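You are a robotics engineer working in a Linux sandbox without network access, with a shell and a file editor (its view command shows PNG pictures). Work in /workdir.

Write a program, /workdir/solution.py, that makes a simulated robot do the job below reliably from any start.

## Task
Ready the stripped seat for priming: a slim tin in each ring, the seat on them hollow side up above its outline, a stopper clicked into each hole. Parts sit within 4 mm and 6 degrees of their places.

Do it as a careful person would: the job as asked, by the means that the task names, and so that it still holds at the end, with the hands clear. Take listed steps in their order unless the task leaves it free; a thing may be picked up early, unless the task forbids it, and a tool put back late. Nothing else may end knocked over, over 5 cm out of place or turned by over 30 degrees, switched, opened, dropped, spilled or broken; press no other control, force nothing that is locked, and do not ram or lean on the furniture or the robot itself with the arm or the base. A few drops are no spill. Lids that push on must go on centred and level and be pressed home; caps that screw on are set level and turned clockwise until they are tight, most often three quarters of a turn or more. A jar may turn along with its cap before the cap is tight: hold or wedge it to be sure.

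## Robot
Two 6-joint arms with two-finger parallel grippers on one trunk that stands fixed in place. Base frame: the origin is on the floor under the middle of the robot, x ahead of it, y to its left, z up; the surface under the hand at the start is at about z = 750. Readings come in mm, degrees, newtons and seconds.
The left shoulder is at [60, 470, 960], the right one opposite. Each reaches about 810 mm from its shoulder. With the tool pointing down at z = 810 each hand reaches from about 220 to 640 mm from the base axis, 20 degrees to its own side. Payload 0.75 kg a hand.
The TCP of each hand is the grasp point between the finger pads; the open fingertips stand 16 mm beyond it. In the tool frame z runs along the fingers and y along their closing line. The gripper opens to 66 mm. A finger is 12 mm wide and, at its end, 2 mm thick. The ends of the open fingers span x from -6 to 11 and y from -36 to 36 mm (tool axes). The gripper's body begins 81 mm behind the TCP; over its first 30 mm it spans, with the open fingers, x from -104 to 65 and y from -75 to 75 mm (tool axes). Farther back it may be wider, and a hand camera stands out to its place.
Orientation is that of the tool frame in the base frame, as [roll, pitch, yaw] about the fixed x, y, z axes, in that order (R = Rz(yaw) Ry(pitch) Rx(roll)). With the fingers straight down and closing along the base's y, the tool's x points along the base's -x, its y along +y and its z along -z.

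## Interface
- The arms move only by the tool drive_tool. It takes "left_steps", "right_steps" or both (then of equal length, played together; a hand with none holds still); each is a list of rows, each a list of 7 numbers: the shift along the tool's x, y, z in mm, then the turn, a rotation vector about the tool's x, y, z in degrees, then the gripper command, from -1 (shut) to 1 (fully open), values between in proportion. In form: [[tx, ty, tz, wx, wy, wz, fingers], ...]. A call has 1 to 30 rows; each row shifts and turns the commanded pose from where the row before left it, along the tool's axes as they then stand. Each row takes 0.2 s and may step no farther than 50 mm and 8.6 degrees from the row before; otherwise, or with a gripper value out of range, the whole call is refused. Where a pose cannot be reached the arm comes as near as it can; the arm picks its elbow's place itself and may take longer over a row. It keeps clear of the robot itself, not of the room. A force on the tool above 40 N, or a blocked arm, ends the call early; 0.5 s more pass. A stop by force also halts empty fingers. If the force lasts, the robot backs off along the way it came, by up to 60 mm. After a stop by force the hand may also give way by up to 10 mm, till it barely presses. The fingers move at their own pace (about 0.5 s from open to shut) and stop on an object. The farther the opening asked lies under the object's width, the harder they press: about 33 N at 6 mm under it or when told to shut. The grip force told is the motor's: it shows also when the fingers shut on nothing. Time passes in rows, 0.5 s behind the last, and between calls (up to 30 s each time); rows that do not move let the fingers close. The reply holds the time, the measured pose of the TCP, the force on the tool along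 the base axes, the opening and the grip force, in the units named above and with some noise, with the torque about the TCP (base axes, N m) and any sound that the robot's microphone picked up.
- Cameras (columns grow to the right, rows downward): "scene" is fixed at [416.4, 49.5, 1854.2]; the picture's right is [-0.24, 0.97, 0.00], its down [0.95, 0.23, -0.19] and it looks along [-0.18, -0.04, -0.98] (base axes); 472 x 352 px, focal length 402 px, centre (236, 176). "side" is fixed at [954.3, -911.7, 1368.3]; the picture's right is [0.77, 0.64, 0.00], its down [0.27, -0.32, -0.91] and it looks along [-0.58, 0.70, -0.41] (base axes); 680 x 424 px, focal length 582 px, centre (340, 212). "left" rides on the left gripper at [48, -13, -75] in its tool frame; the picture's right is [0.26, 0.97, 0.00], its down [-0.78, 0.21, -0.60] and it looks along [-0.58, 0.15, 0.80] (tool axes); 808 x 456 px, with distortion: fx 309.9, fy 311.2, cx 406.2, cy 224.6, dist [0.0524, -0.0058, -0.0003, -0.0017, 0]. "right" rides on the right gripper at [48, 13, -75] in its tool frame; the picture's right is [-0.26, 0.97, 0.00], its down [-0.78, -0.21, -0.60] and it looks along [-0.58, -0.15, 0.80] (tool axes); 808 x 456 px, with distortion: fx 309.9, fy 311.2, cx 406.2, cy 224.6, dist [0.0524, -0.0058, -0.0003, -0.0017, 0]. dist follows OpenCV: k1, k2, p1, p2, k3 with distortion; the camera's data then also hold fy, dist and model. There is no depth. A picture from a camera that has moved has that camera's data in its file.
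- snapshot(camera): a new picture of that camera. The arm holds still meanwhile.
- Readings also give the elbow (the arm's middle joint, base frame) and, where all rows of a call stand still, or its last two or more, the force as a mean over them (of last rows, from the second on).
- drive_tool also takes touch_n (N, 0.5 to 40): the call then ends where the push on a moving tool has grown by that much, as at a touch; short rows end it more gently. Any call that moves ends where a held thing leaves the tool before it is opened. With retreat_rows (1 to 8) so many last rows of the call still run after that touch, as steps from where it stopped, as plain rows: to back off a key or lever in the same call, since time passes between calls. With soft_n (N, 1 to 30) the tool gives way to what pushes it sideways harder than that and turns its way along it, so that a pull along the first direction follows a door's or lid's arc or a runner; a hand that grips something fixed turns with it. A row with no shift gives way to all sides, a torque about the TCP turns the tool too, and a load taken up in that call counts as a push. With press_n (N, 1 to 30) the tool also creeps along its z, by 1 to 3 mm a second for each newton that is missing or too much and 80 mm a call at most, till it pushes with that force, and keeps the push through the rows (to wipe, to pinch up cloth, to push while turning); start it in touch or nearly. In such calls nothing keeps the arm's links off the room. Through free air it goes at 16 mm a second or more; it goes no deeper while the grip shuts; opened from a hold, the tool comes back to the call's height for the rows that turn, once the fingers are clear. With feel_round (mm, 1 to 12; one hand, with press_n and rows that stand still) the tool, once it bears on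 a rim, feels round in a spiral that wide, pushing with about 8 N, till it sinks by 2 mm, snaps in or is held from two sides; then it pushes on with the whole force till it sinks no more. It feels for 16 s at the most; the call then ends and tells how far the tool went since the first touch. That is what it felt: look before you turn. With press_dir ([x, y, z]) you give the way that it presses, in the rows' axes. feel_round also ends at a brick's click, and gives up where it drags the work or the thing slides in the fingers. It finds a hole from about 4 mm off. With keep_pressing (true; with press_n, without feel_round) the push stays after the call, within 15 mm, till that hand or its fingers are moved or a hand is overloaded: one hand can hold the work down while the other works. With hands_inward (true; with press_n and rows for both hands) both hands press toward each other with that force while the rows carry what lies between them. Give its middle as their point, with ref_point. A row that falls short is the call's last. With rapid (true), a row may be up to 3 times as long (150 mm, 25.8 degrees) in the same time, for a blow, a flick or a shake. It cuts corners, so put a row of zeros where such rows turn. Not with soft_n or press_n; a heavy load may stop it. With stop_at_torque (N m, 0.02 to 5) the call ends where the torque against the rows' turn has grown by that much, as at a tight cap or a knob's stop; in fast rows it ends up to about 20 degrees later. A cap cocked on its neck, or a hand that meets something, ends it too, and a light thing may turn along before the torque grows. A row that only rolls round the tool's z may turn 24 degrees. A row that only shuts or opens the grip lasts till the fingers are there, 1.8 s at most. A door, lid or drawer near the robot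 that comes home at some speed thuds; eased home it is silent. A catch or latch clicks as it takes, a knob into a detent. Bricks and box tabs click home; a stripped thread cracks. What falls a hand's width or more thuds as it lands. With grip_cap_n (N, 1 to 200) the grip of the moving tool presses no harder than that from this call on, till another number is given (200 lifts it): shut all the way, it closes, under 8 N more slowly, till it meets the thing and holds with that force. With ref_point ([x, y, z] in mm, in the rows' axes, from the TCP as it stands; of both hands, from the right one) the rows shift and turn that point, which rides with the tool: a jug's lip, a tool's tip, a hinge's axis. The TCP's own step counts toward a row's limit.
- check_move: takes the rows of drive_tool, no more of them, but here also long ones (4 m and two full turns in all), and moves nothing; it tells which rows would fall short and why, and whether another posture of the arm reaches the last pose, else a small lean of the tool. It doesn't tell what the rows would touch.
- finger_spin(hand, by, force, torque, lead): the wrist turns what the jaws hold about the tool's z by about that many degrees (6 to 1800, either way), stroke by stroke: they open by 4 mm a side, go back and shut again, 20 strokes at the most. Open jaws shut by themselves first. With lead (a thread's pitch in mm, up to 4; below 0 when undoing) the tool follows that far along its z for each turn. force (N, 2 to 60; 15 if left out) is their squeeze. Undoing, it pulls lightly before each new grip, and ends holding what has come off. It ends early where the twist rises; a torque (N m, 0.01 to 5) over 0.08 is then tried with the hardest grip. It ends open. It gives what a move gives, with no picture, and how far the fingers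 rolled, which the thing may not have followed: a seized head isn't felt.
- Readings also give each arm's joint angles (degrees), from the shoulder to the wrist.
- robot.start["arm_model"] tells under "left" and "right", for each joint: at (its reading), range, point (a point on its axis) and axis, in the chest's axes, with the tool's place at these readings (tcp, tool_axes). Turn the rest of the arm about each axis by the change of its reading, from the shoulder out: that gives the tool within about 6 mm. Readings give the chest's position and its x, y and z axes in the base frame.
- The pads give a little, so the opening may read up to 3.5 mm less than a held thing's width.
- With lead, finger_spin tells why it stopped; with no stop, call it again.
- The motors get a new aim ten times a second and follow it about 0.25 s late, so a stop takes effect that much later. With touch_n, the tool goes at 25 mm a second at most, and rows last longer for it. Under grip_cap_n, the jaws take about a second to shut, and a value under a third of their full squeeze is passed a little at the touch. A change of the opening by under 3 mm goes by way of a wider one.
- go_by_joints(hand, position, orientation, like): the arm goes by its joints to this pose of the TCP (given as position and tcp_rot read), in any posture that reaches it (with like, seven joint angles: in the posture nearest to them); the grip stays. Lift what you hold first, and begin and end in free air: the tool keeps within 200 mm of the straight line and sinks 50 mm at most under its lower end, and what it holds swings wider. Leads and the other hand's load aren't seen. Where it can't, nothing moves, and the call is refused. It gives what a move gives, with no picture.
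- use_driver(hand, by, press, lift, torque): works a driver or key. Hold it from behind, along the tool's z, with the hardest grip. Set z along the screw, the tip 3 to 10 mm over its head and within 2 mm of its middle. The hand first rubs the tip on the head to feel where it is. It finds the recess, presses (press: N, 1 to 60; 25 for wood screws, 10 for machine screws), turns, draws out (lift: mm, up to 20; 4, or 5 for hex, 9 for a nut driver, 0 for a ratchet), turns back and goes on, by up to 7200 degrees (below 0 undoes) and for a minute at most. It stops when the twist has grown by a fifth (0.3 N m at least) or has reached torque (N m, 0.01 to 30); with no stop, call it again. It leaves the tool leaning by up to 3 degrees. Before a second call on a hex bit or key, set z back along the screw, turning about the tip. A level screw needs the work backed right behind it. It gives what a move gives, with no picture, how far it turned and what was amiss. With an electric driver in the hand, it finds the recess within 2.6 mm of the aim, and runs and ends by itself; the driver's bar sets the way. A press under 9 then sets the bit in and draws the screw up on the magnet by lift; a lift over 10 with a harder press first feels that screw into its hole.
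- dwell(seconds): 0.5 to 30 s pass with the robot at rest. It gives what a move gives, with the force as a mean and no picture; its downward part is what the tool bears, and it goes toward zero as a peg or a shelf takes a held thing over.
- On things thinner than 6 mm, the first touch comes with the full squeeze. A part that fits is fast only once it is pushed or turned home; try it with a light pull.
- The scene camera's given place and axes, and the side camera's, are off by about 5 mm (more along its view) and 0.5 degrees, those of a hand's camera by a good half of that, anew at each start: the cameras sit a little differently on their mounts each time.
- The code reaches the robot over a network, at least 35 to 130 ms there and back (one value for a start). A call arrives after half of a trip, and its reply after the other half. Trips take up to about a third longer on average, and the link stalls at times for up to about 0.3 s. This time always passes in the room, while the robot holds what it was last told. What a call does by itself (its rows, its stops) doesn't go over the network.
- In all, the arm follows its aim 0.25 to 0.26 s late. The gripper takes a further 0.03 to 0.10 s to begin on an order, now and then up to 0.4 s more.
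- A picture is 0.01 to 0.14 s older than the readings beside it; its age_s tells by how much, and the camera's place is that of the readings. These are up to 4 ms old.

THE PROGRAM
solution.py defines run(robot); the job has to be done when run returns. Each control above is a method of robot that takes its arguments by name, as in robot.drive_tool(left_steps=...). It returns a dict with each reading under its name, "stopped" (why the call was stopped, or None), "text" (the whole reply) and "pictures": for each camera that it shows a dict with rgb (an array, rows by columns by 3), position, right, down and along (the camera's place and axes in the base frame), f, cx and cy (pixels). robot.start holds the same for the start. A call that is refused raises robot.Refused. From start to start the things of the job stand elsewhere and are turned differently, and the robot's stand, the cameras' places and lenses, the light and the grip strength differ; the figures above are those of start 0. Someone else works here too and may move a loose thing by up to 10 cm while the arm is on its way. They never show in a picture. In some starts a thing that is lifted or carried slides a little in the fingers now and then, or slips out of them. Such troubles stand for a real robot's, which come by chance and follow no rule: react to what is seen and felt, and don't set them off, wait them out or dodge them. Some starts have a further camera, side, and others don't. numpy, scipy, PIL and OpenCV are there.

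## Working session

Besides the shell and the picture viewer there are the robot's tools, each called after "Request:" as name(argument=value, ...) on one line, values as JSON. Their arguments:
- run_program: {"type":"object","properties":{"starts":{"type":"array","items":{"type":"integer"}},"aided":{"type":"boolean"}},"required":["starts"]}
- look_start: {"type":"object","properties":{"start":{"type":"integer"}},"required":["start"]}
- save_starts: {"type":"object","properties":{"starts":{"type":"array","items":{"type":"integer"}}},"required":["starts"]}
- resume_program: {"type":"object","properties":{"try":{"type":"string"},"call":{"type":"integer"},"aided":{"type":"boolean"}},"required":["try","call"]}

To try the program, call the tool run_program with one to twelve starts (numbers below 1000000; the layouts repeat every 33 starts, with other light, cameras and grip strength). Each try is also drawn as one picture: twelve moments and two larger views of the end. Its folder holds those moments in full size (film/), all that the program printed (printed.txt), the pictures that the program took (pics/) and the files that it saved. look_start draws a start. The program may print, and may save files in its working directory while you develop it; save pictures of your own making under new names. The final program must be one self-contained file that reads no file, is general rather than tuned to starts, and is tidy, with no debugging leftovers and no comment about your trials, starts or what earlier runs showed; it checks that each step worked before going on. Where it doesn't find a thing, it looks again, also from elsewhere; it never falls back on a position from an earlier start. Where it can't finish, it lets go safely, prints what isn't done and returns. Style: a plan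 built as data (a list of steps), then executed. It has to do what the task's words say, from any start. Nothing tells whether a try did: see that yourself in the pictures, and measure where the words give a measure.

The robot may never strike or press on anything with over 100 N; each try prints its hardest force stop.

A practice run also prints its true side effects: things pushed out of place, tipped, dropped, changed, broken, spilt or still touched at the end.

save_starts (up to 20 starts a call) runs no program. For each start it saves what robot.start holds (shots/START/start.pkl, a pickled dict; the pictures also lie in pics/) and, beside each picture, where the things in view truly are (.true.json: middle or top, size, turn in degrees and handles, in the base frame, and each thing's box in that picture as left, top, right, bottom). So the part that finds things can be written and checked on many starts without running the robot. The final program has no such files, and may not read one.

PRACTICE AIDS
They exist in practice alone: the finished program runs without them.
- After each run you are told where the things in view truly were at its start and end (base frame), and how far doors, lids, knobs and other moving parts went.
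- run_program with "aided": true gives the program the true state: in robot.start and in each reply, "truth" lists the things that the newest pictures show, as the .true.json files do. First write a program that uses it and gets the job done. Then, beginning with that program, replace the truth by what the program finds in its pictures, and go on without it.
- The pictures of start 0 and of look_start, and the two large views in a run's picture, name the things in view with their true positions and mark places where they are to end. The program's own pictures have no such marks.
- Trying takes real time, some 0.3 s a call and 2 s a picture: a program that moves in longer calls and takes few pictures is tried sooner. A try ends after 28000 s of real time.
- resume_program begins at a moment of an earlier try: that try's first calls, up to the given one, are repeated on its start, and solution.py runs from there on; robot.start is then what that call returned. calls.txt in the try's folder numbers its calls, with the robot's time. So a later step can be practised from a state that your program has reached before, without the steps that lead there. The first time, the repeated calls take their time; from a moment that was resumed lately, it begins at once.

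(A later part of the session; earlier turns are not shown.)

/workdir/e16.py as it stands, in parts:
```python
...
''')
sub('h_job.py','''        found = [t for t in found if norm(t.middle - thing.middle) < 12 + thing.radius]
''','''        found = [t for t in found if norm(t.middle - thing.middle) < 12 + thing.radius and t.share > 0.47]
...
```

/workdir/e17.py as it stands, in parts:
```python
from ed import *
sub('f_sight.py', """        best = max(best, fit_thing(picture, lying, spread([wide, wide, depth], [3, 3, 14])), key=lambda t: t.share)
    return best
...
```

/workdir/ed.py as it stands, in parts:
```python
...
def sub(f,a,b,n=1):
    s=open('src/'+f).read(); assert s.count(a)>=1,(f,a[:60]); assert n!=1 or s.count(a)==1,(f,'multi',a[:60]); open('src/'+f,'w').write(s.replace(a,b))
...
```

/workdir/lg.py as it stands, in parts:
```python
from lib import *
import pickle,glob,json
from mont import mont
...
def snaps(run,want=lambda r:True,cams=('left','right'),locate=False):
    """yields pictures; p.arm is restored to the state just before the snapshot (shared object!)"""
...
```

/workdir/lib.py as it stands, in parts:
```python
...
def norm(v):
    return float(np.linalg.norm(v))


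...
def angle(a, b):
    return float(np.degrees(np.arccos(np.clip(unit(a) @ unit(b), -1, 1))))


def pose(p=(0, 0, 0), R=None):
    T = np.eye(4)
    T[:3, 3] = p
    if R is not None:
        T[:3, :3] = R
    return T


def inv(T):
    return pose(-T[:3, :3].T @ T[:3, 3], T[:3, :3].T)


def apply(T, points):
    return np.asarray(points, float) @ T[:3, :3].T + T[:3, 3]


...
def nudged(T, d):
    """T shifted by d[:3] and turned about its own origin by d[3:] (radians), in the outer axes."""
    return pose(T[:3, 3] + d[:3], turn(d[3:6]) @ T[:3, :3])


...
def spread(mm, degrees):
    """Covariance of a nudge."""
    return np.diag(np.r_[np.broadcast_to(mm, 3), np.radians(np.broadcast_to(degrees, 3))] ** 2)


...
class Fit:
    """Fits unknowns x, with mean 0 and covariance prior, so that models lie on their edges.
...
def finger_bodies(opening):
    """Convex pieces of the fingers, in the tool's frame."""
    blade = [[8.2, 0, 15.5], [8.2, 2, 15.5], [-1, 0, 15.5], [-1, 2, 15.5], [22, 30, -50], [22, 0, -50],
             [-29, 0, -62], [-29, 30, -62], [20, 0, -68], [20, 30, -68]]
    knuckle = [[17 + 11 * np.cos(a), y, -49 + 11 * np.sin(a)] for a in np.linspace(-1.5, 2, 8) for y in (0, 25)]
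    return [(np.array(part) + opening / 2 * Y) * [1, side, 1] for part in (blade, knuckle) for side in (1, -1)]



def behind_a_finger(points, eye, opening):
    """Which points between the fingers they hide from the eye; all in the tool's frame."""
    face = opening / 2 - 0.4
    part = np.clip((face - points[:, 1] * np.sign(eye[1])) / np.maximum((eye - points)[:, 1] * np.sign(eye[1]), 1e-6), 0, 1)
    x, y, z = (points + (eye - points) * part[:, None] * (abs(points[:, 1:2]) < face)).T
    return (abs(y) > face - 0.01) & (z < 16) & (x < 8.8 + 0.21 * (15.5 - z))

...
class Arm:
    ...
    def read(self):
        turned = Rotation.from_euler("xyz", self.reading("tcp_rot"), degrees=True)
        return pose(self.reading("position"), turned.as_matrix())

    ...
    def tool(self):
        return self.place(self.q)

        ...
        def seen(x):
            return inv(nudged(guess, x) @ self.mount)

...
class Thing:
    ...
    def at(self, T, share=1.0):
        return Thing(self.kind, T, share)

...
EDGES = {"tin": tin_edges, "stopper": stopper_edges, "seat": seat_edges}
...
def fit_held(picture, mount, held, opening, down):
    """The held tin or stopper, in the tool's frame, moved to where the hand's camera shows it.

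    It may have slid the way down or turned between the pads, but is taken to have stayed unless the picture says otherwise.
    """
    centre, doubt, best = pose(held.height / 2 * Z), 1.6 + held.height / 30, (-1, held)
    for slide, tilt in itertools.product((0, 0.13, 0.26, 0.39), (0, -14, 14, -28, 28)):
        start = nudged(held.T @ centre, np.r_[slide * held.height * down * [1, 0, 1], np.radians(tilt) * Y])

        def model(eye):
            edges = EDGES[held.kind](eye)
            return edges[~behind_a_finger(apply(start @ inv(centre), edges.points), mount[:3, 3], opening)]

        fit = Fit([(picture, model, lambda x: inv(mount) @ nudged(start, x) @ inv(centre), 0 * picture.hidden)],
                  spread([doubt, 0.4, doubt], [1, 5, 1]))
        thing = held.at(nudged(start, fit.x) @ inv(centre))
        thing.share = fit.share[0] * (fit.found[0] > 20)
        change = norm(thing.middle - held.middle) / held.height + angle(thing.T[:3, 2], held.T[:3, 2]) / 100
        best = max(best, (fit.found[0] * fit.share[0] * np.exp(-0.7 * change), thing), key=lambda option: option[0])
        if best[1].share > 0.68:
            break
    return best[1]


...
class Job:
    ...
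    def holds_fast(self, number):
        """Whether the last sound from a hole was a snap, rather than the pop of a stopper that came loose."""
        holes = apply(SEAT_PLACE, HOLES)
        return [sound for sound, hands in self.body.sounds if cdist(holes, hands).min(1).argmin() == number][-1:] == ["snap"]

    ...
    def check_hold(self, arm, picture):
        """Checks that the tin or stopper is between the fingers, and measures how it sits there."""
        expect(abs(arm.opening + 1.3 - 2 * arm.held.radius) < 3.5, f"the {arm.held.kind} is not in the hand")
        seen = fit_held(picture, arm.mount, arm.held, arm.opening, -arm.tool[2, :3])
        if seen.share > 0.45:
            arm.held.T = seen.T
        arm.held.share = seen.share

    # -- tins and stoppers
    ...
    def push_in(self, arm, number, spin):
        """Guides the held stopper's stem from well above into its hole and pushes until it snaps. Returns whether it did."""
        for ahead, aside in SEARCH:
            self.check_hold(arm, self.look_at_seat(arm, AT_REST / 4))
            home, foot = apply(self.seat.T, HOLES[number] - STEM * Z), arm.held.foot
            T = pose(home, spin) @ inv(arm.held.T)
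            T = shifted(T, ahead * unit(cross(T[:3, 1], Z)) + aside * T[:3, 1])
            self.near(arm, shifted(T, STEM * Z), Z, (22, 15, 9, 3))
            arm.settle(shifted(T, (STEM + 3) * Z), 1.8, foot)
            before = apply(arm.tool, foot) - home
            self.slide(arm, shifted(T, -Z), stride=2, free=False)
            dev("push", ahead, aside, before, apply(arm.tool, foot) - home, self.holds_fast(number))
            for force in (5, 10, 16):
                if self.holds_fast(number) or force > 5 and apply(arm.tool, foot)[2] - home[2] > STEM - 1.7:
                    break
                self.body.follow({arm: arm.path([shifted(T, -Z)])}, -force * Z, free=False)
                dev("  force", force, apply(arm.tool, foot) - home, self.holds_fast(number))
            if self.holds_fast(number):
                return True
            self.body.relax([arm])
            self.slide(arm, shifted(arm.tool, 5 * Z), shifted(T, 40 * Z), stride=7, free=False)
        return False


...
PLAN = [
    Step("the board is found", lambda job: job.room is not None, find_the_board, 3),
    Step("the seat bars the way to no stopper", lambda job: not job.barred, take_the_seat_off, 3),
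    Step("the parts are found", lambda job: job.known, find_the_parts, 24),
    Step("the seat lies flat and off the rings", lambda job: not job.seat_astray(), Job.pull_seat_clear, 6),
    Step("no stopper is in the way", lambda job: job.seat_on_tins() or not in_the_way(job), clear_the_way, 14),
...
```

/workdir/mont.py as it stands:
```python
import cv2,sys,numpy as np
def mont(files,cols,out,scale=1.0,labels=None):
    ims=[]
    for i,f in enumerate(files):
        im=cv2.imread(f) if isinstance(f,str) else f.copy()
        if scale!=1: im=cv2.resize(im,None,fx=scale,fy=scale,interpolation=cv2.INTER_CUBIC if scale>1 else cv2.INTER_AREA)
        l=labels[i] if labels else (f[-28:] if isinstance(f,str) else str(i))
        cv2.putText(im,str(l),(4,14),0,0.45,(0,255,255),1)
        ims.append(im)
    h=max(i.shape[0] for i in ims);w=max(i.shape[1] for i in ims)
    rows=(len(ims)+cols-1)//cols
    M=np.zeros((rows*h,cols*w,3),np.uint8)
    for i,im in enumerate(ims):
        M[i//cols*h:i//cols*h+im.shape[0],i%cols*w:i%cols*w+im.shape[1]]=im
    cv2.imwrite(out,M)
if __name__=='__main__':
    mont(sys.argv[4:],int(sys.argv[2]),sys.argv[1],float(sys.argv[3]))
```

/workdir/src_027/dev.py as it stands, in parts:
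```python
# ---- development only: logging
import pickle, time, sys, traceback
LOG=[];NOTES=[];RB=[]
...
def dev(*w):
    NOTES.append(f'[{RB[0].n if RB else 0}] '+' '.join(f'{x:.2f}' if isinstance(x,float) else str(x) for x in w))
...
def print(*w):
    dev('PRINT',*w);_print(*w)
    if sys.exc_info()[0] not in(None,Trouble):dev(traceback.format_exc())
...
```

```bash
cd /workdir && cat > w17.py <<'EOF'
from lg import *
import lib
for run,n in (('025_start12',137),('027_start23',64),('027_start23',508),('026_start28',335),('027_start71',118)):
  for p in snaps(run,lambda r:r['n']==n):
    a=p.arm;held=a.held;mount=a.mount;opening=a.opening;down=-a.tool[2,:3]
    print(run,n,p.tag,held.T[:3,2])
    centre, doubt = pose(held.height / 2 * Z), 1.6 + held.height / 30
    for slide, tilt in itertools.product((0, 0.13, 0.26, 0.39), (0, -14, 14, -28, 28)):
        start = nudged(held.T @ centre, np.r_[slide * held.height * down * [1, 0, 1], np.radians(tilt) * Y])
        def model(eye):
            edges = EDGES[held.kind](eye)
            return edges[~behind_a_finger(apply(start @ inv(centre), edges.points), mount[:3, 3], opening)]
        fit = Fit([(p, model, lambda x: inv(mount) @ nudged(start, x) @ inv(centre), 0 * p.hidden)],spread([doubt, 0.4, doubt], [1, 5, 1]))
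        t = held.at(nudged(start, fit.x) @ inv(centre))
        if tilt==0 and slide==0 or fit.share[0]>0.55:print('  ',slide,tilt,fit.found[0],'%.2f'%fit.share[0],'move %.1f turn %.0f'%(norm(t.middle-held.middle),angle(t.T[:3,2],held.T[:3,2])))
EOF
python w17.py
```

```text
025_start12 137 plant/stand/move/put/look [-0.01 -0.01 -1.  ]
   0 0 19 0.30 move 0.5 turn 1
   0 -14 26 0.58 move 6.2 turn 32
   0 -28 25 0.60 move 6.1 turn 33
   0.13 -28 28 0.58 move 6.5 turn 33
027_start23 64 clear_the_way/stand/move/put/look [ 0.21  0.   -0.98]
   0 0 33 0.57 move 0.7 turn 0
   0 14 32 0.57 move 0.5 turn 0
   0 -28 33 0.79 move 4.9 turn 24
   0.13 0 35 0.59 move 0.2 turn 1
   0.13 14 32 0.56 move 0.6 turn 1
   0.26 0 35 0.59 move 3.9 turn 1
   0.26 14 32 0.55 move 4.4 turn 1
   0.26 -28 36 0.77 move 4.9 turn 22
   0.39 0 35 0.58 move 6.6 turn 1
027_start23 508 click_a_stopper/hand_over_a_stopper/stand/move/put/look_at_seat [ 0.72 -0.01 -0.69]
   0 0 36 0.64 move 0.4 turn 0
   0 -14 47 0.68 move 1.3 turn 10
   0 14 35 0.66 move 2.2 turn 2
   0 -28 39 0.59 move 2.4 turn 18
   0 28 35 0.60 move 6.0 turn 24
   0.13 0 38 0.68 move 2.5 turn 2
   0.13 -14 40 0.66 move 2.3 turn 3
   0.13 14 33 0.63 move 2.5 turn 2
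   0.13 -28 46 0.65 move 1.3 turn 10
   0.13 28 31 0.55 move 6.1 turn 29
   0.26 0 31 0.61 move 2.9 turn 2
   0.26 -14 36 0.65 move 2.9 turn 3
   0.26 14 30 0.62 move 2.8 turn 2
   0.26 -28 42 0.69 move 2.7 turn 4
   0.39 0 28 0.58 move 3.2 turn 2
   0.39 -14 32 0.62 move 3.2 turn 2
   0.39 14 29 0.60 move 3.1 turn 2
   0.39 -28 40 0.68 move 2.8 turn 3
026_start28 335 click_a_stopper/look_at_seat [-0.66 -0.   -0.75]
   0 0 50 0.61 move 1.8 turn 6
   0 -14 50 0.62 move 1.8 turn 1
   0 14 51 0.62 move 1.7 turn 7
   0 28 52 0.64 move 1.8 turn 9
   0.13 0 57 0.63 move 1.8 turn 6
   0.13 14 55 0.62 move 1.7 turn 7
   0.26 0 61 0.64 move 1.7 turn 6
   0.26 -14 60 0.61 move 1.8 turn 1
   0.26 14 58 0.62 move 1.7 turn 7
   0.39 0 67 0.66 move 1.8 turn 2
   0.39 14 63 0.62 move 1.7 turn 7
   0.39 28 64 0.65 move 2.0 turn 10
027_start71 118 stand_a_tin/move/put/look [-0.21  0.   -0.98]
   0 0 50 0.36 move 8.4 turn 1
   0.26 0 94 0.80 move 33.5 turn 0
   0.26 -14 96 0.79 move 33.5 turn 0
   0.26 14 95 0.81 move 33.5 turn 0
   0.39 0 98 0.81 move 33.5 turn 0
   0.39 14 95 0.78 move 33.5 turn 1
   0.39 28 73 0.58 move 34.1 turn 2
```

```bash
cd /workdir && cat > e19.py <<'EOF'
from ed import *
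sub('f_sight.py', "angle(thing.T[:3, 2], held.T[:3, 2]) / 100", "angle(thing.T[:3, 2], held.T[:3, 2]) / 40")
sub('h_job.py', """        arm.held.share = seen.share
""", "")
sub('h_job.py', """            before = apply(arm.tool, foot) - home
""", "")
sub('h_job.py', """            dev("push", ahead, aside, before, apply(arm.tool, foot) - home, self.holds_fast(number))
""", "")
sub('h_job.py', """                dev("  force", force, apply(arm.tool, foot) - home, self.holds_fast(number))
""", "")
EOF
python e19.py && ./build.sh && cat build.sh && cat src/a_geometry.py && grep -n "dev(" lib.py; python -m pyflakes lib.py 2>&1 | head; python - <<'EOF'
import re,collections,ast
s=open('/workdir/lib.py').read()
names=collections.Counter(re.findall(r'[A-Za-z_]\w*',s))
t=ast.parse(s)
for n in ast.walk(t):
    if isinstance(n,(ast.FunctionDef,ast.ClassDef)) and names[n.name]<2:print('unused def',n.name)
    if isinstance(n,ast.Name) and isinstance(n.ctx,ast.Store) and names[n.id]<2:print('unused name',n.id,n.lineno)
    if isinstance(n,ast.Attribute) and isinstance(n.ctx,ast.Store) and names[n.attr]<2:print('unused attr',n.attr,n.lineno)
    if isinstance(n,(ast.Import,ast.ImportFrom)):
        for a in n.names:
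            if names[(a.asname or a.name)]<2:print('unused import',a.name)
print(max(len(l) for l in s.split('\n')),len(s.split('\n')))
EOF
```

```text
#!/bin/bash
# build.sh [extra.py] : library + logging (+ extra) -> solution.py ; lib.py is the importable library
cd /workdir; cat src/[a-z]_*.py > lib.py; cat lib.py src/dev.py $1 > solution.py
import collections
import contextlib
import copy
import itertools
import re

import cv2
import numpy as np
from scipy.linalg import block_diag
from scipy.spatial.distance import cdist
from scipy.spatial.transform import Rotation

# ---------------------------------------------------------------- geometry
# Poses are 4 x 4 matrices in millimetres. Places are kept in the board's frame:
# origin in the middle of its top face, z up, y from the outline's nose to its rear.

X, Y, Z = np.eye(3)


class Trouble(Exception):
    """A step did not work out."""


MISHAPS = (Trouble, ValueError, cv2.error)      # a picture that makes no sense may upset the arithmetic


def expect(condition, otherwise):
    if not condition:
        raise Trouble(otherwise)


def unit(v):
    v = np.asarray(v, float)
    return v / np.maximum(np.linalg.norm(v, axis=-1, keepdims=True), 1e-12)


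def norm(v):
    return float(np.linalg.norm(v))


def cross(a, b):
    return np.array([a[1] * b[2] - a[2] * b[1], a[2] * b[0] - a[0] * b[2], a[0] * b[1] - a[1] * b[0]])


def turn(rotvec):
    return cv2.Rodrigues(np.asarray(rotvec, float))[0]


def about(axis, degrees):
    return turn(np.asarray(axis) * np.radians(degrees))


def rotvec(R):
    skew = np.array([R[2, 1] - R[1, 2], R[0, 2] - R[2, 0], R[1, 0] - R[0, 1]]) / 2
    sin, cos = norm(skew), (np.trace(R) - 1) / 2
    if cos < -0.9:
        return Rotation.from_matrix(R).as_rotvec()
    return skew * np.arctan2(sin, cos) / sin if sin > 1e-9 else skew


def angle(a, b):
    return float(np.degrees(np.arccos(np.clip(unit(a) @ unit(b), -1, 1))))


def pose(p=(0, 0, 0), R=None):
    T = np.eye(4)
    T[:3, 3] = p
    if R is not None:
        T[:3, :3] = R
    return T


def inv(T):
    return pose(-T[:3, :3].T @ T[:3, 3], T[:3, :3].T)


def apply(T, points):
    return np.asarray(points, float) @ T[:3, :3].T + T[:3, 3]


def shifted(T, d):
    return pose(T[:3, 3] + d, T[:3, :3])


def nudged(T, d):
    """T shifted by d[:3] and turned about its own origin by d[3:] (radians), in the outer axes."""
    return pose(T[:3, 3] + d[:3], turn(d[3:6]) @ T[:3, :3])


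def gap(A, B):
    """The nudge that takes B to A."""
    return np.concatenate([A[:3, 3] - B[:3, 3], rotvec(A[:3, :3] @ B[:3, :3].T)])


def between(A, B, stride=30.0, twist=7.0):
    """Poses on the straight way from A to B, without A, at most so many millimetres and degrees apart."""
    d = gap(B, A)
    count = int(max(1, np.ceil(norm(d[:3]) / stride), np.ceil(np.degrees(norm(d[3:])) / twist)))
    return [nudged(A, d * k / count) for k in range(1, count + 1)]


def along(p, axis):
    """A pose at p whose z is the given axis."""
    z = unit(axis)
    x = unit(cross(Y if abs(z[1]) < 0.9 else X, z))
    return pose(p, np.column_stack([x, cross(z, x), z]))


def spread(mm, degrees):
    """Covariance of a nudge."""
    return np.diag(np.r_[np.broadcast_to(mm, 3), np.radians(np.broadcast_to(degrees, 3))] ** 2)


def tool_down(yaw=0.0, lean=0.0):
    """Fingers down, then leaning toward the heading yaw; the camera is on the side they lean away from."""
    return about(Z, yaw) @ about(Y, -lean) @ np.diag([-1.0, 1.0, -1.0])

python3.13: No module named pyflakes
unused def run
unused def __getitem__
unused def __add__
141 2284
```

```bash
cd /workdir && grep -n "copy\.\(copy\|deepcopy\)" lib.py; grep -n "cameras\|\.located\|\.fit\b" lib.py | cut -c1-160; grep -n "#\|\"\"\"" lib.py | grep -i "trial\|start \|run \|debug\|todo\|earlier\|inject" | cut -c1-200; grep -n "print(\|open(" lib.py | cut -c1-160
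```

```text
792:        self.cameras = list(robot.start["pictures"])
1680:        picture.located = arm.locate(picture, self.covers(arm)) is not None
1689:        picture.fit = (arm.locate(picture, covers, self.seat.at(start), unsure)
1691:        if picture.fit:
1692:            self.seat_is(nudged(start, picture.fit.x[6:]))
1885:        expect(self.look_at_seat(arm).fit, "the seat is not where it was")
1981:            fit = self.look_at_seat(arm, 2 * AT_REST).fit
2033:    for camera in (name for name in ("scene", "side") if name in job.body.cameras and board is None):
2050:                    located += job.look(arm).located
2137:    expect(job.look_at_seat(job.arms[0], 4 * AT_REST).fit, "the seat is not where it was")
1521:    """For each pose that the seat may start from, the cost of carrying it onto the tins, and the pinches."""
1532:    """The seat's poses from above the start to above its place, coming into line with the tins as early as the hands' reach allows."""
2270:            print("Done: the seat is ready for priming.")
2278:            print(f"Not yet so that {step.aim}: {trouble}.")
2283:    print("Not done:", "; ".join(step.aim for step in PLAN if job.seat is None or not step.reached(job)) + ".")
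```

```bash
cd /workdir && cat > e20.py <<'EOF'
from ed import *
sub('a_geometry.py', """import collections
import contextlib
import copy
""", '''"""Readies the stripped seat for priming: a tin in each ring, the seat on them, a stopper clicked into each hole.

The plan is the list PLAN at the end of this file. Each step has a check, and run() always works on the first step
whose check fails. Things are found by fitting models of their edges to the pictures; the same fit on the board
tells each hand where it truly is.
"""

import collections
import contextlib
''')
sub('a_geometry.py', "MISHAPS = (Trouble, ValueError, cv2.error) ", "MISHAPS = (Trouble, ValueError, IndexError, cv2.error) ")
sub('dev.py', "import pickle, time,", "import copy, pickle, time,")
sub('c_models.py', """for side in (1, -1)]



def behind""", """for side in (1, -1)]


def behind""")
EOF
python e20.py && sed -i 's/^import pickle,glob,json/import copy,pickle,glob,json/' lg.py && ./build.sh && cp lib.py solution.py && cp -r src src_028 && python -c "import solution" && md5sum solution.py && grep -c "" solution.py && grep -n "truth\|pickle\|dev(" solution.py
```

```text
90e47b081fa20629a41107919727135b  solution.py
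2288
```

Request:
run_program(starts=[110,114,121,124,134,139,153,161,170,183,198,225])

```text
start 110: the program ran to its end; ended at 778 s after 412 calls; force stops 0; side effects: none; picture: runs/028_start110/film.png
truly, at the start (base frame, mm): stripped seat middle [422.0, 328.0, 767.0], turned -90.0 degrees; slim tin middle [371.0, -11.0, 805.0], turned -103.0 degrees; slim tin middle [411.0, -425.0, 777.0], turned 174.0 degrees; masking stopper middle [316.0, 96.0, 772.0], turned 26.0 degrees; masking stopper middle [381.0, -92.0, 772.0], turned -157.0 degrees; masking stopper middle [480.0, -405.0, 763.0], turned 1.0 degrees; spraying board middle [422.0, 70.0, 759.0], turned -90.0 degrees; sanding block middle [595.0, 100.0, 765.0], turned -86.0 degrees; wire brush middle [572.0, -95.0, 770.0], turned -90.0 degrees; cotton rag middle [626.0, 267.0, 756.0], its own corners [[670.0, 307.0, 753.0], [721.0, 207.0, 753.0], [568.0, 169.0, 753.0], [535.0, 333.0, 753.0]], 94% lying open; flat screwdriver middle [625.0, -100.0, 765.0], turned 92.0 degrees; cordless drill wire brush middle [730.0, -113.0, 952.0], turned to 0.0 degrees (shut 0.0, open 360.0); cordless drill gear slider middle [730.0, 42.0, 988.0], slid to 0.0 (shut 0.0, open 14.0); cordless drill middle [730.0, 32.0, 896.0], turned -90.0 degrees; cordless drill reversing slider middle [733.0, 51.0, 908.0], slid to 0.0 (shut 0.0, open 6.0); hub cap middle [625.0, -300.0, 782.0], turned -70.0 degrees
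truly, at the end (base frame, mm): stripped seat middle [423.0, -15.0, 859.0], turned -90.0 degrees; slim tin middle [422.0, 43.0, 805.0], turned -66.0 degrees; slim tin middle [422.0, -91.0, 805.0], turned -79.0 degrees; masking stopper middle [366.0, 48.0, 867.0], turned -35.0 degrees; masking stopper middle [482.0, 47.0, 867.0], turned -21.0 degrees; masking stopper middle [423.0, -137.0, 867.0], turned 1.0 degrees
truly, parts that move: cordless drill wire brush turns from 0 (shut) to 360 (open) degrees: 0 at the start, 0 to 0 on the way, 0 at the end; cordless drill gear slider slides from 0 (shut) to 14 (open) mm: 0 at the start, 0 to 0 on the way, 0 at the end; cordless drill reversing slider slides from 0 (shut) to 6 (open) mm: 0 at the start, 0 to 0 on the way, 0 at the end; cordless drill trigger slides from 0 (shut) to 9 (open) mm: -0 at the start, -0 to -0 on the way, -0 at the end
Not yet so that a tin stands in each ring: the left arm was stopped on its way.
Done: the seat is ready for priming.

start 114: the program ran to its end; ended at 616 s after 344 calls; force stops 0; side effects: none; picture: runs/028_start114/film.png
truly, at the start (base frame, mm): stripped seat middle [372.0, 378.0, 767.0], turned -90.0 degrees; slim tin middle [441.0, -191.0, 805.0], turned 89.0 degrees; slim tin middle [453.0, -107.0, 805.0], turned 124.0 degrees; masking stopper middle [367.0, -326.0, 757.0], turned 176.0 degrees; masking stopper middle [265.0, -114.0, 772.0], turned -96.0 degrees; masking stopper middle [352.0, -114.0, 772.0], turned 31.0 degrees; wire brush middle [522.0, -45.0, 770.0], turned -90.0 degrees; spraying board middle [372.0, 120.0, 759.0], turned -90.0 degrees; cordless drill wire brush middle [680.0, -63.0, 952.0], turned to 0.0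 degrees (shut 0.0, open 360.0); flat screwdriver middle [575.0, -50.0, 765.0], turned 92.0 degrees; cordless drill gear slider middle [680.0, 92.0, 988.0], slid to 0.0 (shut 0.0, open 14.0); cordless drill trigger middle [680.0, 77.0, 904.0], slid to -0.0 (shut 0.0, open 9.0); hub cap middle [575.0, -250.0, 782.0], turned -70.0 degrees; cordless drill middle [680.0, 82.0, 896.0], turned -90.0 degrees; sanding block middle [545.0, 150.0, 765.0], turned -86.0 degrees; cordless drill reversing slider middle [683.0, 101.0, 908.0], slid to 0.0 (shut 0.0, open 6.0)
truly, at the end (base frame, mm): stripped seat middle [373.0, 36.0, 859.0], turned -90.0 degrees; slim tin middle [373.0, -42.0, 805.0], turned 119.0 degrees; slim tin middle [372.0, 94.0, 805.0], turned 139.0 degrees; masking stopper middle [372.0, -85.0, 867.0], turned -30.0 degrees; masking stopper middle [431.0, 98.0, 867.0], turned -94.0 degrees; masking stopper middle [315.0, 99.0, 867.0], turned 92.0 degrees; rusty nut middle [525.0, 485.0, 752.0], turned -90.0 degrees; rusty bolt middle [545.0, 450.0, 764.0], turned -90.0 degrees; rusty washer middle [560.0, 488.0, 751.0], turned -90.0 degrees; lid middle [715.0, -460.0, 985.0], turned -110.0 degrees; steel parts dish middle [575.0, -418.0, 771.0], turned -90.0 degrees
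truly, parts that move: cordless drill wire brush turns from 0 (shut) to 360 (open) degrees: 0 at the start, 0 to 0 on the way, 0 at the end; cordless drill gear slider slides from 0 (shut) to 14 (open) mm: 0 at the start, 0 to 0 on the way, 0 at the end; cordless drill trigger slides from 0 (shut) to 9 (open) mm: -0 at the start, -0 to -0 on the way, -0 at the end; cordless drill reversing slider slides from 0 (shut) to 6 (open) mm: 0 at the start, 0 to 0 on the way, 0 at the end
Done: the seat is ready for priming.

start 121: the program ran to its end; ended at 1071 s after 607 calls; force stops 0; side effects: none; picture: runs/028_start121/film.png
truly, at the start (base frame, mm): stripped seat middle [494.0, 376.0, 767.0], turned 95.0 degrees; slim tin middle [535.0, -334.0, 805.0], turned -21.0 degrees; slim tin middle [454.0, -163.0, 805.0], turned -63.0 degrees; masking stopper middle [421.0, -21.0, 772.0], turned 159.0 degrees; masking stopper middle [521.0, -103.0, 766.0], turned -12.0 degrees; masking stopper middle [498.0, -4.0, 766.0], turned -32.0 degrees; spraying board middle [522.0, 70.0, 759.0], turned -90.0 degrees; sanding block middle [695.0, 100.0, 765.0], turned -86.0 degrees
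truly, at the end (base frame, mm): stripped seat middle [523.0, -17.0, 859.0], turned -90.0 degrees; slim tin middle [523.0, -92.0, 805.0], turned 9.0 degrees; slim tin middle [523.0, 43.0, 805.0], turned -93.0 degrees; masking stopper middle [580.0, 46.0, 867.0], turned 131.0 degrees; masking stopper middle [523.0, -138.0, 867.0], turned -6.0 degrees; masking stopper middle [464.0, 45.0, 867.0], turned 64.0 degrees
truly, parts that move: cordless drill gear slider slides from 0 (shut) to 14 (open) mm: 0 at the start, 0 to 0 on the way, 0 at the end; cordless drill trigger slides from 0 (shut) to 9 (open) mm: -0 at the start, -0 to -0 on the way, -0 at the end; cordless drill reversing slider slides from 0 (shut) to 6 (open) mm: 0 at the start, 0 to 0 on the way, 0 at the end; cordless drill wire brush turns from 0 (shut) to 360 (open) degrees: 0 at the start, 0 to 0 on the way, 0 at the end
Not yet so that no stopper is in the way: the stopper cannot be set down as it is held.
Not yet so that a stopper is clicked into the near rear hole: the stopper is not in the hand.
Done: the seat is ready for priming.

start 124: the program ran to its end; ended at 619 s after 366 calls; force stops 0; side effects: none; picture: runs/028_start124/film.png
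truly, at the start (base frame, mm): stripped seat middle [570.0, 307.0, 767.0], turned -90.0 degrees; slim tin middle [523.0, -10.0, 805.0], turned 29.0 degrees; slim tin middle [549.0, -532.0, 777.0], turned -179.0 degrees; masking stopper middle [563.0, -260.0, 772.0], turned 102.0 degrees; masking stopper middle [554.0, -321.0, 772.0], turned 43.0 degrees; masking stopper middle [469.0, -255.0, 772.0], turned -163.0 degrees; spraying board middle [572.0, -30.0, 759.0], turned -90.0 degrees; wire brush middle [722.0, -195.0, 770.0], turned -90.0 degrees; hub cap middle [775.0, -400.0, 782.0], turned -70.0 degrees; tricycle wheel middle [775.0, -400.0, 765.0], turned -70.0 degrees
truly, at the end (base frame, mm): stripped seat middle [573.0, -114.0, 859.0], turned -91.0 degrees; slim tin middle [572.0, -56.0, 805.0], turned 28.0 degrees; slim tin middle [571.0, -195.0, 805.0], turned -19.0 degrees; masking stopper middle [516.0, -50.0, 867.0], turned 119.0 degrees; masking stopper middle [632.0, -53.0, 867.0], turned 43.0 degrees; masking stopper middle [570.0, -236.0, 867.0], turned -164.0 degrees
truly, parts that move: cordless drill gear slider slides from 0 (shut) to 14 (open) mm: 0 at the start, 0 to 0 on the way, 0 at the end; cordless drill trigger slides from 0 (shut) to 9 (open) mm: -0 at the start, -0 to -0 on the way, -0 at the end; cordless drill wire brush turns from 0 (shut) to 360 (open) degrees: 0 at the start, 0 to 0 on the way, 0 at the end; cordless drill reversing slider slides from 0 (shut) to 6 (open) mm: 0 at the start, 0 to 0 on the way, 0 at the end
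Done: the seat is ready for priming.

start 134: the program ran to its end; ended at 831 s after 500 calls; force stops 0; side effects: none; picture: runs/028_start134/film.png
truly, at the start (base frame, mm): stripped seat middle [422.0, 277.0, 767.0], turned -90.0 degrees; slim tin middle [338.0, 15.0, 805.0], turned 46.0 degrees; slim tin middle [464.0, -427.0, 800.0], turned 30.0 degrees; masking stopper middle [302.0, -245.0, 763.0], turned -43.0 degrees; masking stopper middle [446.0, -72.0, 772.0], turned 53.0 degrees; masking stopper middle [473.0, -151.0, 772.0], turned -167.0 degrees; spraying board middle [422.0, 20.0, 759.0], turned -90.0 degrees; wire brush middle [572.0, -145.0, 770.0], turned -90.0 degrees; flat screwdriver middle [625.0, -150.0, 765.0], turned 92.0 degrees; sanding block middle [595.0, 50.0, 765.0], turned -86.0 degrees; hub cap middle [625.0, -350.0, 782.0], turned -70.0 degrees; cordless drill wire brush middle [730.0, -163.0, 952.0], turned to 0.0 degrees (shut 0.0, open 360.0); tricycle wheel middle [625.0, -350.0, 765.0], turned -70.0 degrees; cotton rag middle [626.0, 217.0, 756.0], its own corners [[670.0, 257.0, 753.0], [721.0, 157.0, 753.0], [568.0, 119.0, 753.0], [535.0, 283.0, 753.0]], 94% lying open; cordless drill gear slider middle [730.0, -8.0, 988.0], slid to 0.0 (shut 0.0, open 14.0); cordless drill trigger middle [730.0, -23.0, 904.0], slid to -0.0 (shut 0.0, open 9.0)
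truly, at the end (base frame, mm): stripped seat middle [423.0, -65.0, 859.0], turned -89.0 degrees; slim tin middle [424.0, -7.0, 805.0], turned 33.0 degrees; slim tin middle [421.0, -142.0, 805.0], turned -14.0 degrees; masking stopper middle [424.0, -186.0, 867.0], turned -87.0 degrees; masking stopper middle [364.0, -3.0, 867.0], turned -17.0 degrees; masking stopper middle [480.0, -2.0, 867.0], turned -122.0 degrees; steel parts dish middle [625.0, -518.0, 771.0], turned -90.0 degrees
truly, parts that move: cordless drill wire brush turns from 0 (shut) to 360 (open) degrees: 0 at the start, 0 to 0 on the way, 0 at the end; cordless drill gear slider slides from 0 (shut) to 14 (open) mm: 0 at the start, 0 to 0 on the way, 0 at the end; cordless drill trigger slides from 0 (shut) to 9 (open) mm: -0 at the start, -0 to -0 on the way, -0 at the end; cordless drill reversing slider slides from 0 (shut) to 6 (open) mm: 0 at the start, 0 to 0 on the way, 0 at the end
Done: the seat is ready for priming.

start 139: the program ran to its end; ended at 643 s after 366 calls; force stops 0; side effects: none; picture: runs/028_start139/film.png
truly, at the start (base frame, mm): stripped seat middle [472.0, 378.0, 767.0], turned -90.0 degrees; slim tin middle [479.0, -167.0, 805.0], turned -111.0 degrees; slim tin middle [526.0, -331.0, 800.0], turned 121.0 degrees; masking stopper middle [581.0, -137.0, 772.0], turned 84.0 degrees; masking stopper middle [389.0, 123.0, 772.0], turned 96.0 degrees; masking stopper middle [434.0, -370.0, 763.0], turned -101.0 degrees; spraying board middle [472.0, 120.0, 759.0], turned -90.0 degrees; wire brush middle [622.0, -45.0, 770.0], turned -90.0 degrees; flat screwdriver middle [675.0, -50.0, 765.0], turned 92.0 degrees; sanding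 block middle [645.0, 150.0, 765.0], turned -86.0 degrees; hub cap middle [675.0, -250.0, 782.0], turned -70.0 degrees; cotton rag middle [676.0, 317.0, 756.0], its own corners [[720.0, 357.0, 753.0], [771.0, 257.0, 753.0], [618.0, 219.0, 753.0], [585.0, 383.0, 753.0]], 94% lying open; tricycle wheel middle [675.0, -250.0, 765.0], turned -70.0 degrees; cordless drill gear slider middle [780.0, 92.0, 988.0], slid to 0.0 (shut 0.0, open 14.0); cordless drill wire brush middle [780.0, -63.0, 952.0], turned to 0.0 degrees (shut 0.0, open 360.0); rusty bolt middle [645.0, 450.0, 764.0], turned -90.0 degrees
truly, at the end (base frame, mm): stripped seat middle [472.0, 33.0, 859.0], turned -91.0 degrees; slim tin middle [471.0, 92.0, 805.0], turned -66.0 degrees; slim tin middle [473.0, -42.0, 805.0], turned 76.0 degrees; masking stopper middle [531.0, 95.0, 867.0], turned 159.0 degrees; masking stopper middle [470.0, -88.0, 867.0], turned 125.0 degrees; masking stopper middle [415.0, 97.0, 867.0], turned -29.0 degrees
truly, parts that move: cordless drill gear slider slides from 0 (shut) to 14 (open) mm: 0 at the start, 0 to 0 on the way, 0 at the end; cordless drill wire brush turns from 0 (shut) to 360 (open) degrees: 0 at the start, 0 to 0 on the way, 0 at the end; cordless drill reversing slider slides from 0 (shut) to 6 (open) mm: 0 at the start, 0 to 0 on the way, 0 at the end; cordless drill trigger slides from 0 (shut) to 9 (open) mm: -0 at the start, -0 to -0 on the way, -0 at the end
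Done: the seat is ready for priming.

start 153: the program ran to its end; ended at 564 s after 322 calls; force stops 0; side effects: none; picture: runs/028_start153/film.png
truly, at the start (base frame, mm): stripped seat middle [522.0, 277.0, 767.0], turned -90.0 degrees; slim tin middle [421.0, -355.0, 805.0], turned 8.0 degrees; slim tin middle [560.0, -327.0, 805.0], turned 93.0 degrees; masking stopper middle [450.0, -235.0, 772.0], turned 76.0 degrees; masking stopper middle [507.0, -3.0, 772.0], turned 34.0 degrees; masking stopper middle [588.0, -426.0, 763.0], turned 61.0 degrees; spraying board middle [522.0, 20.0, 759.0], turned -90.0 degrees
truly, at the end (base frame, mm): stripped seat middle [521.0, -66.0, 859.0], turned -90.0 degrees; slim tin middle [522.0, -144.0, 805.0], turned 24.0 degrees; slim tin middle [521.0, -8.0, 805.0], turned 123.0 degrees; masking stopper middle [521.0, -187.0, 867.0], turned 45.0 degrees; masking stopper middle [463.0, -3.0, 867.0], turned 112.0 degrees; masking stopper middle [579.0, -3.0, 867.0], turned 90.0 degrees
truly, parts that move: cordless drill gear slider slides from 0 (shut) to 14 (open) mm: 0 at the start, 0 to 0 on the way, 0 at the end; cordless drill reversing slider slides from 0 (shut) to 6 (open) mm: 0 at the start, 0 to 0 on the way, 0 at the end; cordless drill trigger slides from 0 (shut) to 9 (open) mm: -0 at the start, -0 to -0 on the way, -0 at the end; cordless drill wire brush turns from 0 (shut) to 360 (open) degrees: 0 at the start, 0 to 0 on the way, 0 at the end
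Done: the seat is ready for priming.

start 161: the program ran to its end; ended at 729 s after 379 calls; force stops 0; side effects: none; picture: runs/028_start161/film.png
truly, at the start (base frame, mm): stripped seat middle [334.0, 324.0, 767.0], turned 96.0 degrees; slim tin middle [369.0, 55.0, 805.0], turned 160.0 degrees; slim tin middle [427.0, -174.0, 805.0], turned 132.0 degrees; masking stopper middle [439.0, -432.0, 763.0], turned -101.0 degrees; masking stopper middle [272.0, -111.0, 772.0], turned -40.0 degrees; masking stopper middle [390.0, -95.0, 772.0], turned -88.0 degrees; spraying board middle [372.0, 20.0, 759.0], turned -90.0 degrees; sanding block middle [545.0, 50.0, 765.0], turned -86.0 degrees; cotton rag middle [576.0, 217.0, 756.0], its own corners [[620.0, 257.0, 753.0], [671.0, 157.0, 753.0], [518.0, 119.0, 753.0], [485.0, 283.0, 753.0]], 94% lying open; cordless drill gear slider middle [680.0, -8.0, 988.0], slid to 0.0 (shut 0.0, open 14.0); cordless drill middle [680.0, -18.0, 896.0], turned -90.0 degrees; cordless drill reversing slider middle [683.0, 1.0, 908.0], slid to 0.0 (shut 0.0, open 6.0); cordless drill trigger middle [680.0, -23.0, 904.0], slid to -0.0 (shut 0.0, open 9.0); rusty bolt middle [545.0, 350.0, 764.0], turned -90.0 degrees; wire brush middle [522.0, -145.0, 770.0], turned -90.0 degrees; battery pack middle [680.0, 10.0, 778.0], turned -90.0 degrees
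truly, at the end (base frame, mm): stripped seat middle [372.0, -67.0, 859.0], turned -91.0 degrees; slim tin middle [373.0, -8.0, 805.0], turned 160.0 degrees; slim tin middle [372.0, -143.0, 805.0], turned 132.0 degrees; masking stopper middle [369.0, -188.0, 867.0], turned -57.0 degrees; masking stopper middle [315.0, -3.0, 867.0], turned -118.0 degrees; masking stopper middle [431.0, -6.0, 867.0], turned 0.0 degrees; steel parts dish middle [575.0, -518.0, 771.0], turned -90.0 degrees
truly, parts that move: cordless drill gear slider slides from 0 (shut) to 14 (open) mm: 0 at the start, 0 to 0 on the way, 0 at the end; cordless drill reversing slider slides from 0 (shut) to 6 (open) mm: 0 at the start, 0 to 0 on the way, 0 at the end; cordless drill trigger slides from 0 (shut) to 9 (open) mm: -0 at the start, -0 to -0 on the way, -0 at the end; cordless drill wire brush turns from 0 (shut) to 360 (open) degrees: 0 at the start, 0 to 0 on the way, 0 at the end
Done: the seat is ready for priming.

start 170: the program ran to its end; ended at 871 s after 465 calls; force stops 0; side effects: none; picture: runs/028_start170/film.png
truly, at the start (base frame, mm): stripped seat middle [399.0, 249.0, 767.0], turned 78.0 degrees; slim tin middle [455.0, -445.0, 796.0], turned 170.0 degrees; slim tin middle [363.0, -470.0, 796.0], turned -79.0 degrees; masking stopper middle [370.0, -92.0, 772.0], turned -177.0 degrees; masking stopper middle [414.0, -311.0, 772.0], turned -17.0 degrees; masking stopper middle [390.0, -226.0, 772.0], turned -71.0 degrees; spraying board middle [422.0, 20.0, 759.0], turned -90.0 degrees; hub cap middle [625.0, -350.0, 782.0], turned -70.0 degrees; sanding block middle [595.0, 50.0, 765.0], turned -86.0 degrees; tricycle wheel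 middle [625.0, -350.0, 765.0], turned -70.0 degrees; wire brush middle [572.0, -145.0, 770.0], turned -90.0 degrees; steel parts dish middle [625.0, -518.0, 771.0], turned -90.0 degrees; cordless drill gear slider middle [730.0, -8.0, 988.0], slid to 0.0 (shut 0.0, open 14.0); lid middle [760.0, -335.0, 869.0], turned -85.0 degrees; cordless drill middle [730.0, -18.0, 896.0], turned -90.0 degrees; cordless drill reversing slider middle [733.0, 1.0, 908.0], slid to 0.0 (shut 0.0, open 6.0)
truly, at the end (base frame, mm): stripped seat middle [423.0, -66.0, 859.0], turned -89.0 degrees; slim tin middle [422.0, -8.0, 805.0], turned -145.0 degrees; slim tin middle [422.0, -143.0, 805.0], turned -32.0 degrees; masking stopper middle [480.0, -3.0, 867.0], turned -175.0 degrees; masking stopper middle [364.0, -4.0, 867.0], turned -90.0 degrees; masking stopper middle [424.0, -187.0, 867.0], turned -72.0 degrees; steel parts dish middle [625.0, -518.0, 771.0], turned -90.0 degrees
truly, parts that move: cordless drill gear slider slides from 0 (shut) to 14 (open) mm: 0 at the start, 0 to 0 on the way, 0 at the end; cordless drill reversing slider slides from 0 (shut) to 6 (open) mm: 0 at the start, 0 to 0 on the way, 0 at the end; cordless drill wire brush turns from 0 (shut) to 360 (open) degrees: 0 at the start, 0 to 0 on the way, 0 at the end; cordless drill trigger slides from 0 (shut) to 9 (open) mm: -0 at the start, -0 to -0 on the way, -0 at the end
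Not yet so that the seat lies on the tins: the seat was stopped or lost on its way.
Done: the seat is ready for priming.

start 183: the program ran to its end; ended at 635 s after 362 calls; force stops 0; side effects: none; picture: runs/028_start183/film.png
truly, at the start (base frame, mm): stripped seat middle [422.0, 327.0, 767.0], turned -90.0 degrees; slim tin middle [465.0, -175.0, 805.0], turned 165.0 degrees; slim tin middle [472.0, -348.0, 805.0], turned -119.0 degrees; masking stopper middle [321.0, -358.0, 763.0], turned 67.0 degrees; masking stopper middle [373.0, -416.0, 763.0], turned -47.0 degrees; masking stopper middle [452.0, -47.0, 772.0], turned -72.0 degrees; hub cap middle [625.0, -300.0, 782.0], turned -70.0 degrees; wire brush middle [572.0, -95.0, 770.0], turned -90.0 degrees; tricycle wheel middle [625.0, -300.0, 765.0], turned -70.0 degrees; spraying board middle [422.0, 70.0, 759.0], turned -90.0 degrees; cordless drill wire brush middle [730.0, -113.0, 952.0], turned to 0.0 degrees (shut 0.0, open 360.0); flat screwdriver middle [625.0, -100.0, 765.0], turned 92.0 degrees; steel parts dish middle [625.0, -468.0, 771.0], turned -90.0 degrees; lid middle [760.0, -285.0, 869.0], turned -85.0 degrees; gloss paint tin middle [760.0, -285.0, 808.0], turned -85.0 degrees; glass jar middle [750.0, -410.0, 800.0], turned -90.0 degrees
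truly, at the end (base frame, mm): stripped seat middle [422.0, -15.0, 859.0], turned -89.0 degrees; slim tin middle [422.0, 42.0, 805.0], turned -176.0 degrees; slim tin middle [422.0, -93.0, 805.0], turned -89.0 degrees; masking stopper middle [423.0, -136.0, 867.0], turned 17.0 degrees; masking stopper middle [363.0, 47.0, 867.0], turned -46.0 degrees; masking stopper middle [479.0, 48.0, 867.0], turned -74.0 degrees
truly, parts that move: cordless drill wire brush turns from 0 (shut) to 360 (open) degrees: 0 at the start, 0 to 0 on the way, 0 at the end; cordless drill gear slider slides from 0 (shut) to 14 (open) mm: 0 at the start, 0 to 0 on the way, 0 at the end; cordless drill reversing slider slides from 0 (shut) to 6 (open) mm: 0 at the start, 0 to 0 on the way, 0 at the end; cordless drill trigger slides from 0 (shut) to 9 (open) mm: -0 at the start, -0 to -0 on the way, -0 at the end
Not yet so that the seat lies on the tins: the seat was stopped or lost on its way.
Done: the seat is ready for priming.

start 198: the program ran to its end; ended at 829 s after 435 calls; force stops 0; side effects: none; picture: runs/028_start198/film.png
truly, at the start (base frame, mm): stripped seat middle [372.0, 377.0, 767.0], turned -90.0 degrees; slim tin middle [458.0, -18.0, 805.0], turned 84.0 degrees; slim tin middle [281.0, -109.0, 805.0], turned -52.0 degrees; masking stopper middle [295.0, -353.0, 763.0], turned -82.0 degrees; masking stopper middle [327.0, -367.0, 763.0], turned 31.0 degrees; masking stopper middle [395.0, -113.0, 772.0], turned 161.0 degrees; spraying board middle [372.0, 120.0, 759.0], turned -90.0 degrees; sanding block middle [545.0, 150.0, 765.0], turned -86.0 degrees; cordless drill gear slider middle [680.0, 92.0, 988.0], slid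 to 0.0 (shut 0.0, open 14.0); cordless drill middle [680.0, 82.0, 896.0], turned -90.0 degrees; cordless drill reversing slider middle [683.0, 101.0, 908.0], slid to 0.0 (shut 0.0, open 6.0); cordless drill trigger middle [680.0, 77.0, 904.0], slid to -0.0 (shut 0.0, open 9.0); wire brush middle [522.0, -45.0, 770.0], turned -90.0 degrees; cordless drill wire brush middle [680.0, -63.0, 952.0], turned to 0.0 degrees (shut 0.0, open 360.0); cotton rag middle [576.0, 317.0, 756.0], its own corners [[620.0, 357.0, 753.0], [671.0, 257.0, 753.0], [518.0, 219.0, 753.0], [485.0, 383.0, 753.0]], 94% lying open; flat screwdriver middle [575.0, -50.0, 765.0], turned 92.0 degrees
truly, at the end (base frame, mm): stripped seat middle [372.0, 34.0, 859.0], turned -90.0 degrees; slim tin middle [372.0, 94.0, 805.0], turned 95.0 degrees; slim tin middle [372.0, -43.0, 805.0], turned -52.0 degrees; masking stopper middle [314.0, 97.0, 867.0], turned -104.0 degrees; masking stopper middle [371.0, -87.0, 867.0], turned 120.0 degrees; masking stopper middle [430.0, 97.0, 867.0], turned 165.0 degrees; rusty nut middle [525.0, 485.0, 752.0], turned -90.0 degrees; rusty bolt middle [545.0, 450.0, 764.0], turned -90.0 degrees; rusty washer middle [560.0, 488.0, 751.0], turned -90.0 degrees; lid middle [715.0, -460.0, 985.0], turned -110.0 degrees; steel parts dish middle [575.0, -418.0, 771.0], turned -90.0 degrees
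truly, parts that move: cordless drill gear slider slides from 0 (shut) to 14 (open) mm: 0 at the start, 0 to 0 on the way, 0 at the end; cordless drill reversing slider slides from 0 (shut) to 6 (open) mm: 0 at the start, 0 to 0 on the way, 0 at the end; cordless drill trigger slides from 0 (shut) to 9 (open) mm: -0 at the start, -0 to -0 on the way, -0 at the end; cordless drill wire brush turns from 0 (shut) to 360 (open) degrees: 0 at the start, 0 to 0 on the way, 0 at the end
Not yet so that a stopper is clicked into the near rear hole: the stopper is not where it was.
Done: the seat is ready for priming.

start 225: the program ran to its end; ended at 912 s after 479 calls; force stops 0; side effects: none; picture: runs/028_start225/film.png
truly, at the start (base frame, mm): stripped seat middle [422.0, 277.0, 767.0], turned -90.0 degrees; slim tin middle [419.0, -74.0, 805.0], turned -66.0 degrees; slim tin middle [444.0, -475.0, 796.0], turned -125.0 degrees; masking stopper middle [319.0, -181.0, 772.0], turned 21.0 degrees; masking stopper middle [362.0, -191.0, 772.0], turned 93.0 degrees; masking stopper middle [339.0, -117.0, 772.0], turned 108.0 degrees; spraying board middle [422.0, 20.0, 759.0], turned -90.0 degrees; wire brush middle [572.0, -145.0, 770.0], turned -90.0 degrees; sanding block middle [595.0, 50.0, 765.0], turned -86.0 degrees; flat screwdriver middle [625.0, -150.0, 765.0], turned 92.0 degrees; hub cap middle [625.0, -350.0, 782.0], turned -70.0 degrees; cordless drill gear slider middle [730.0, -8.0, 988.0], slid to 0.0 (shut 0.0, open 14.0); cordless drill wire brush middle [730.0, -163.0, 952.0], turned to 0.0 degrees (shut 0.0, open 360.0); cordless drill middle [730.0, -18.0, 896.0], turned -90.0 degrees; tricycle wheel middle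 [625.0, -350.0, 765.0], turned -70.0 degrees; cordless drill reversing slider middle [733.0, 1.0, 908.0], slid to 0.0 (shut 0.0, open 6.0)
truly, at the end (base frame, mm): stripped seat middle [422.0, -65.0, 859.0], turned -91.0 degrees; slim tin middle [422.0, -9.0, 805.0], turned -66.0 degrees; slim tin middle [422.0, -142.0, 805.0], turned 81.0 degrees; masking stopper middle [420.0, -187.0, 867.0], turned 7.0 degrees; masking stopper middle [365.0, -2.0, 867.0], turned 48.0 degrees; masking stopper middle [481.0, -4.0, 867.0], turned -159.0 degrees; steel parts dish middle [625.0, -518.0, 771.0], turned -90.0 degrees
truly, parts that move: cordless drill gear slider slides from 0 (shut) to 14 (open) mm: 0 at the start, 0 to 0 on the way, 0 at the end; cordless drill wire brush turns from 0 (shut) to 360 (open) degrees: 0 at the start, 0 to 0 on the way, 0 at the end; cordless drill reversing slider slides from 0 (shut) to 6 (open) mm: 0 at the start, 0 to 0 on the way, 0 at the end; cordless drill trigger slides from 0 (shut) to 9 (open) mm: -0 at the start, -0 to -0 on the way, -0 at the end
Not yet so that a tin stands in each ring: the right arm was stopped on its way.
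Done: the seat is ready for priming.
```

```bash
cd /workdir && ls runs/028_start110 runs/028_start110/film | head -40 && head -c 900 runs/028_start110/calls.txt; for s in 110 114 121 124 134 139 153 161 170 183 198 225; do echo "== $s"; grep -i -n "stop\|left the\|thud\|pop\|slip" runs/028_start$s/calls.txt | cut -c1-260 | head -6; done
```

```text
runs/028_start110:
calls.txt
film
film.png
pics
printed.txt
solution.py

runs/028_start110/film:
00_0s.png
01_29s.png
02_47s.png
03_99s.png
04_141s.png
05_177s.png
06_251s.png
07_315s.png
08_441s.png
09_626s.png
10_694s.png
11_778s.png
1 4.8 s drive_tool
2 5.6 s go_by_joints
3 10.2 s drive_tool
4 11.1 s go_by_joints
5 11.2 s snapshot
6 17.2 s drive_tool
7 17.3 s snapshot
8 17.5 s snapshot
9 20.0 s drive_tool
10 20.1 s snapshot
11 23.7 s drive_tool
12 23.8 s snapshot
13 29.0 s drive_tool
14 29.9 s go_by_joints
15 34.8 s drive_tool
16 34.9 s snapshot
17 35.2 s snapshot
18 37.7 s drive_tool
19 37.8 s snapshot
20 41.2 s drive_tool
21 41.4 s snapshot
22 46.4 s drive_tool
23 47.3 s go_by_joints
24 47.4 s snapshot
25 50.3 s drive_tool
26 50.4 s snapshot
27 52.2 s drive_tool
28 52.3 s snapshot
29 54.5 s drive_tool
30 54.6 s snapshot
31 69.3 s drive_tool
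32 69.4 s snapshot
33 74.7 s drive_tool
34 74.8 s snapshot
35 87.5 s drive_tool
36 88.3 s go_by_joints
37 93.6 s drive_tool
38 93.8 s snapshot
39 99.2 s drive_tool
40 100.0 s go_by_joints
41 103.2 s drive_tool
42 103.3 s snapshot
43 106.3 s drive_tool
44 106.4 s snapshot
45 108== 110
== 114
== 121
== 124
== 134
== 139
== 153
== 161
== 170
== 183
== 198
== 225
```

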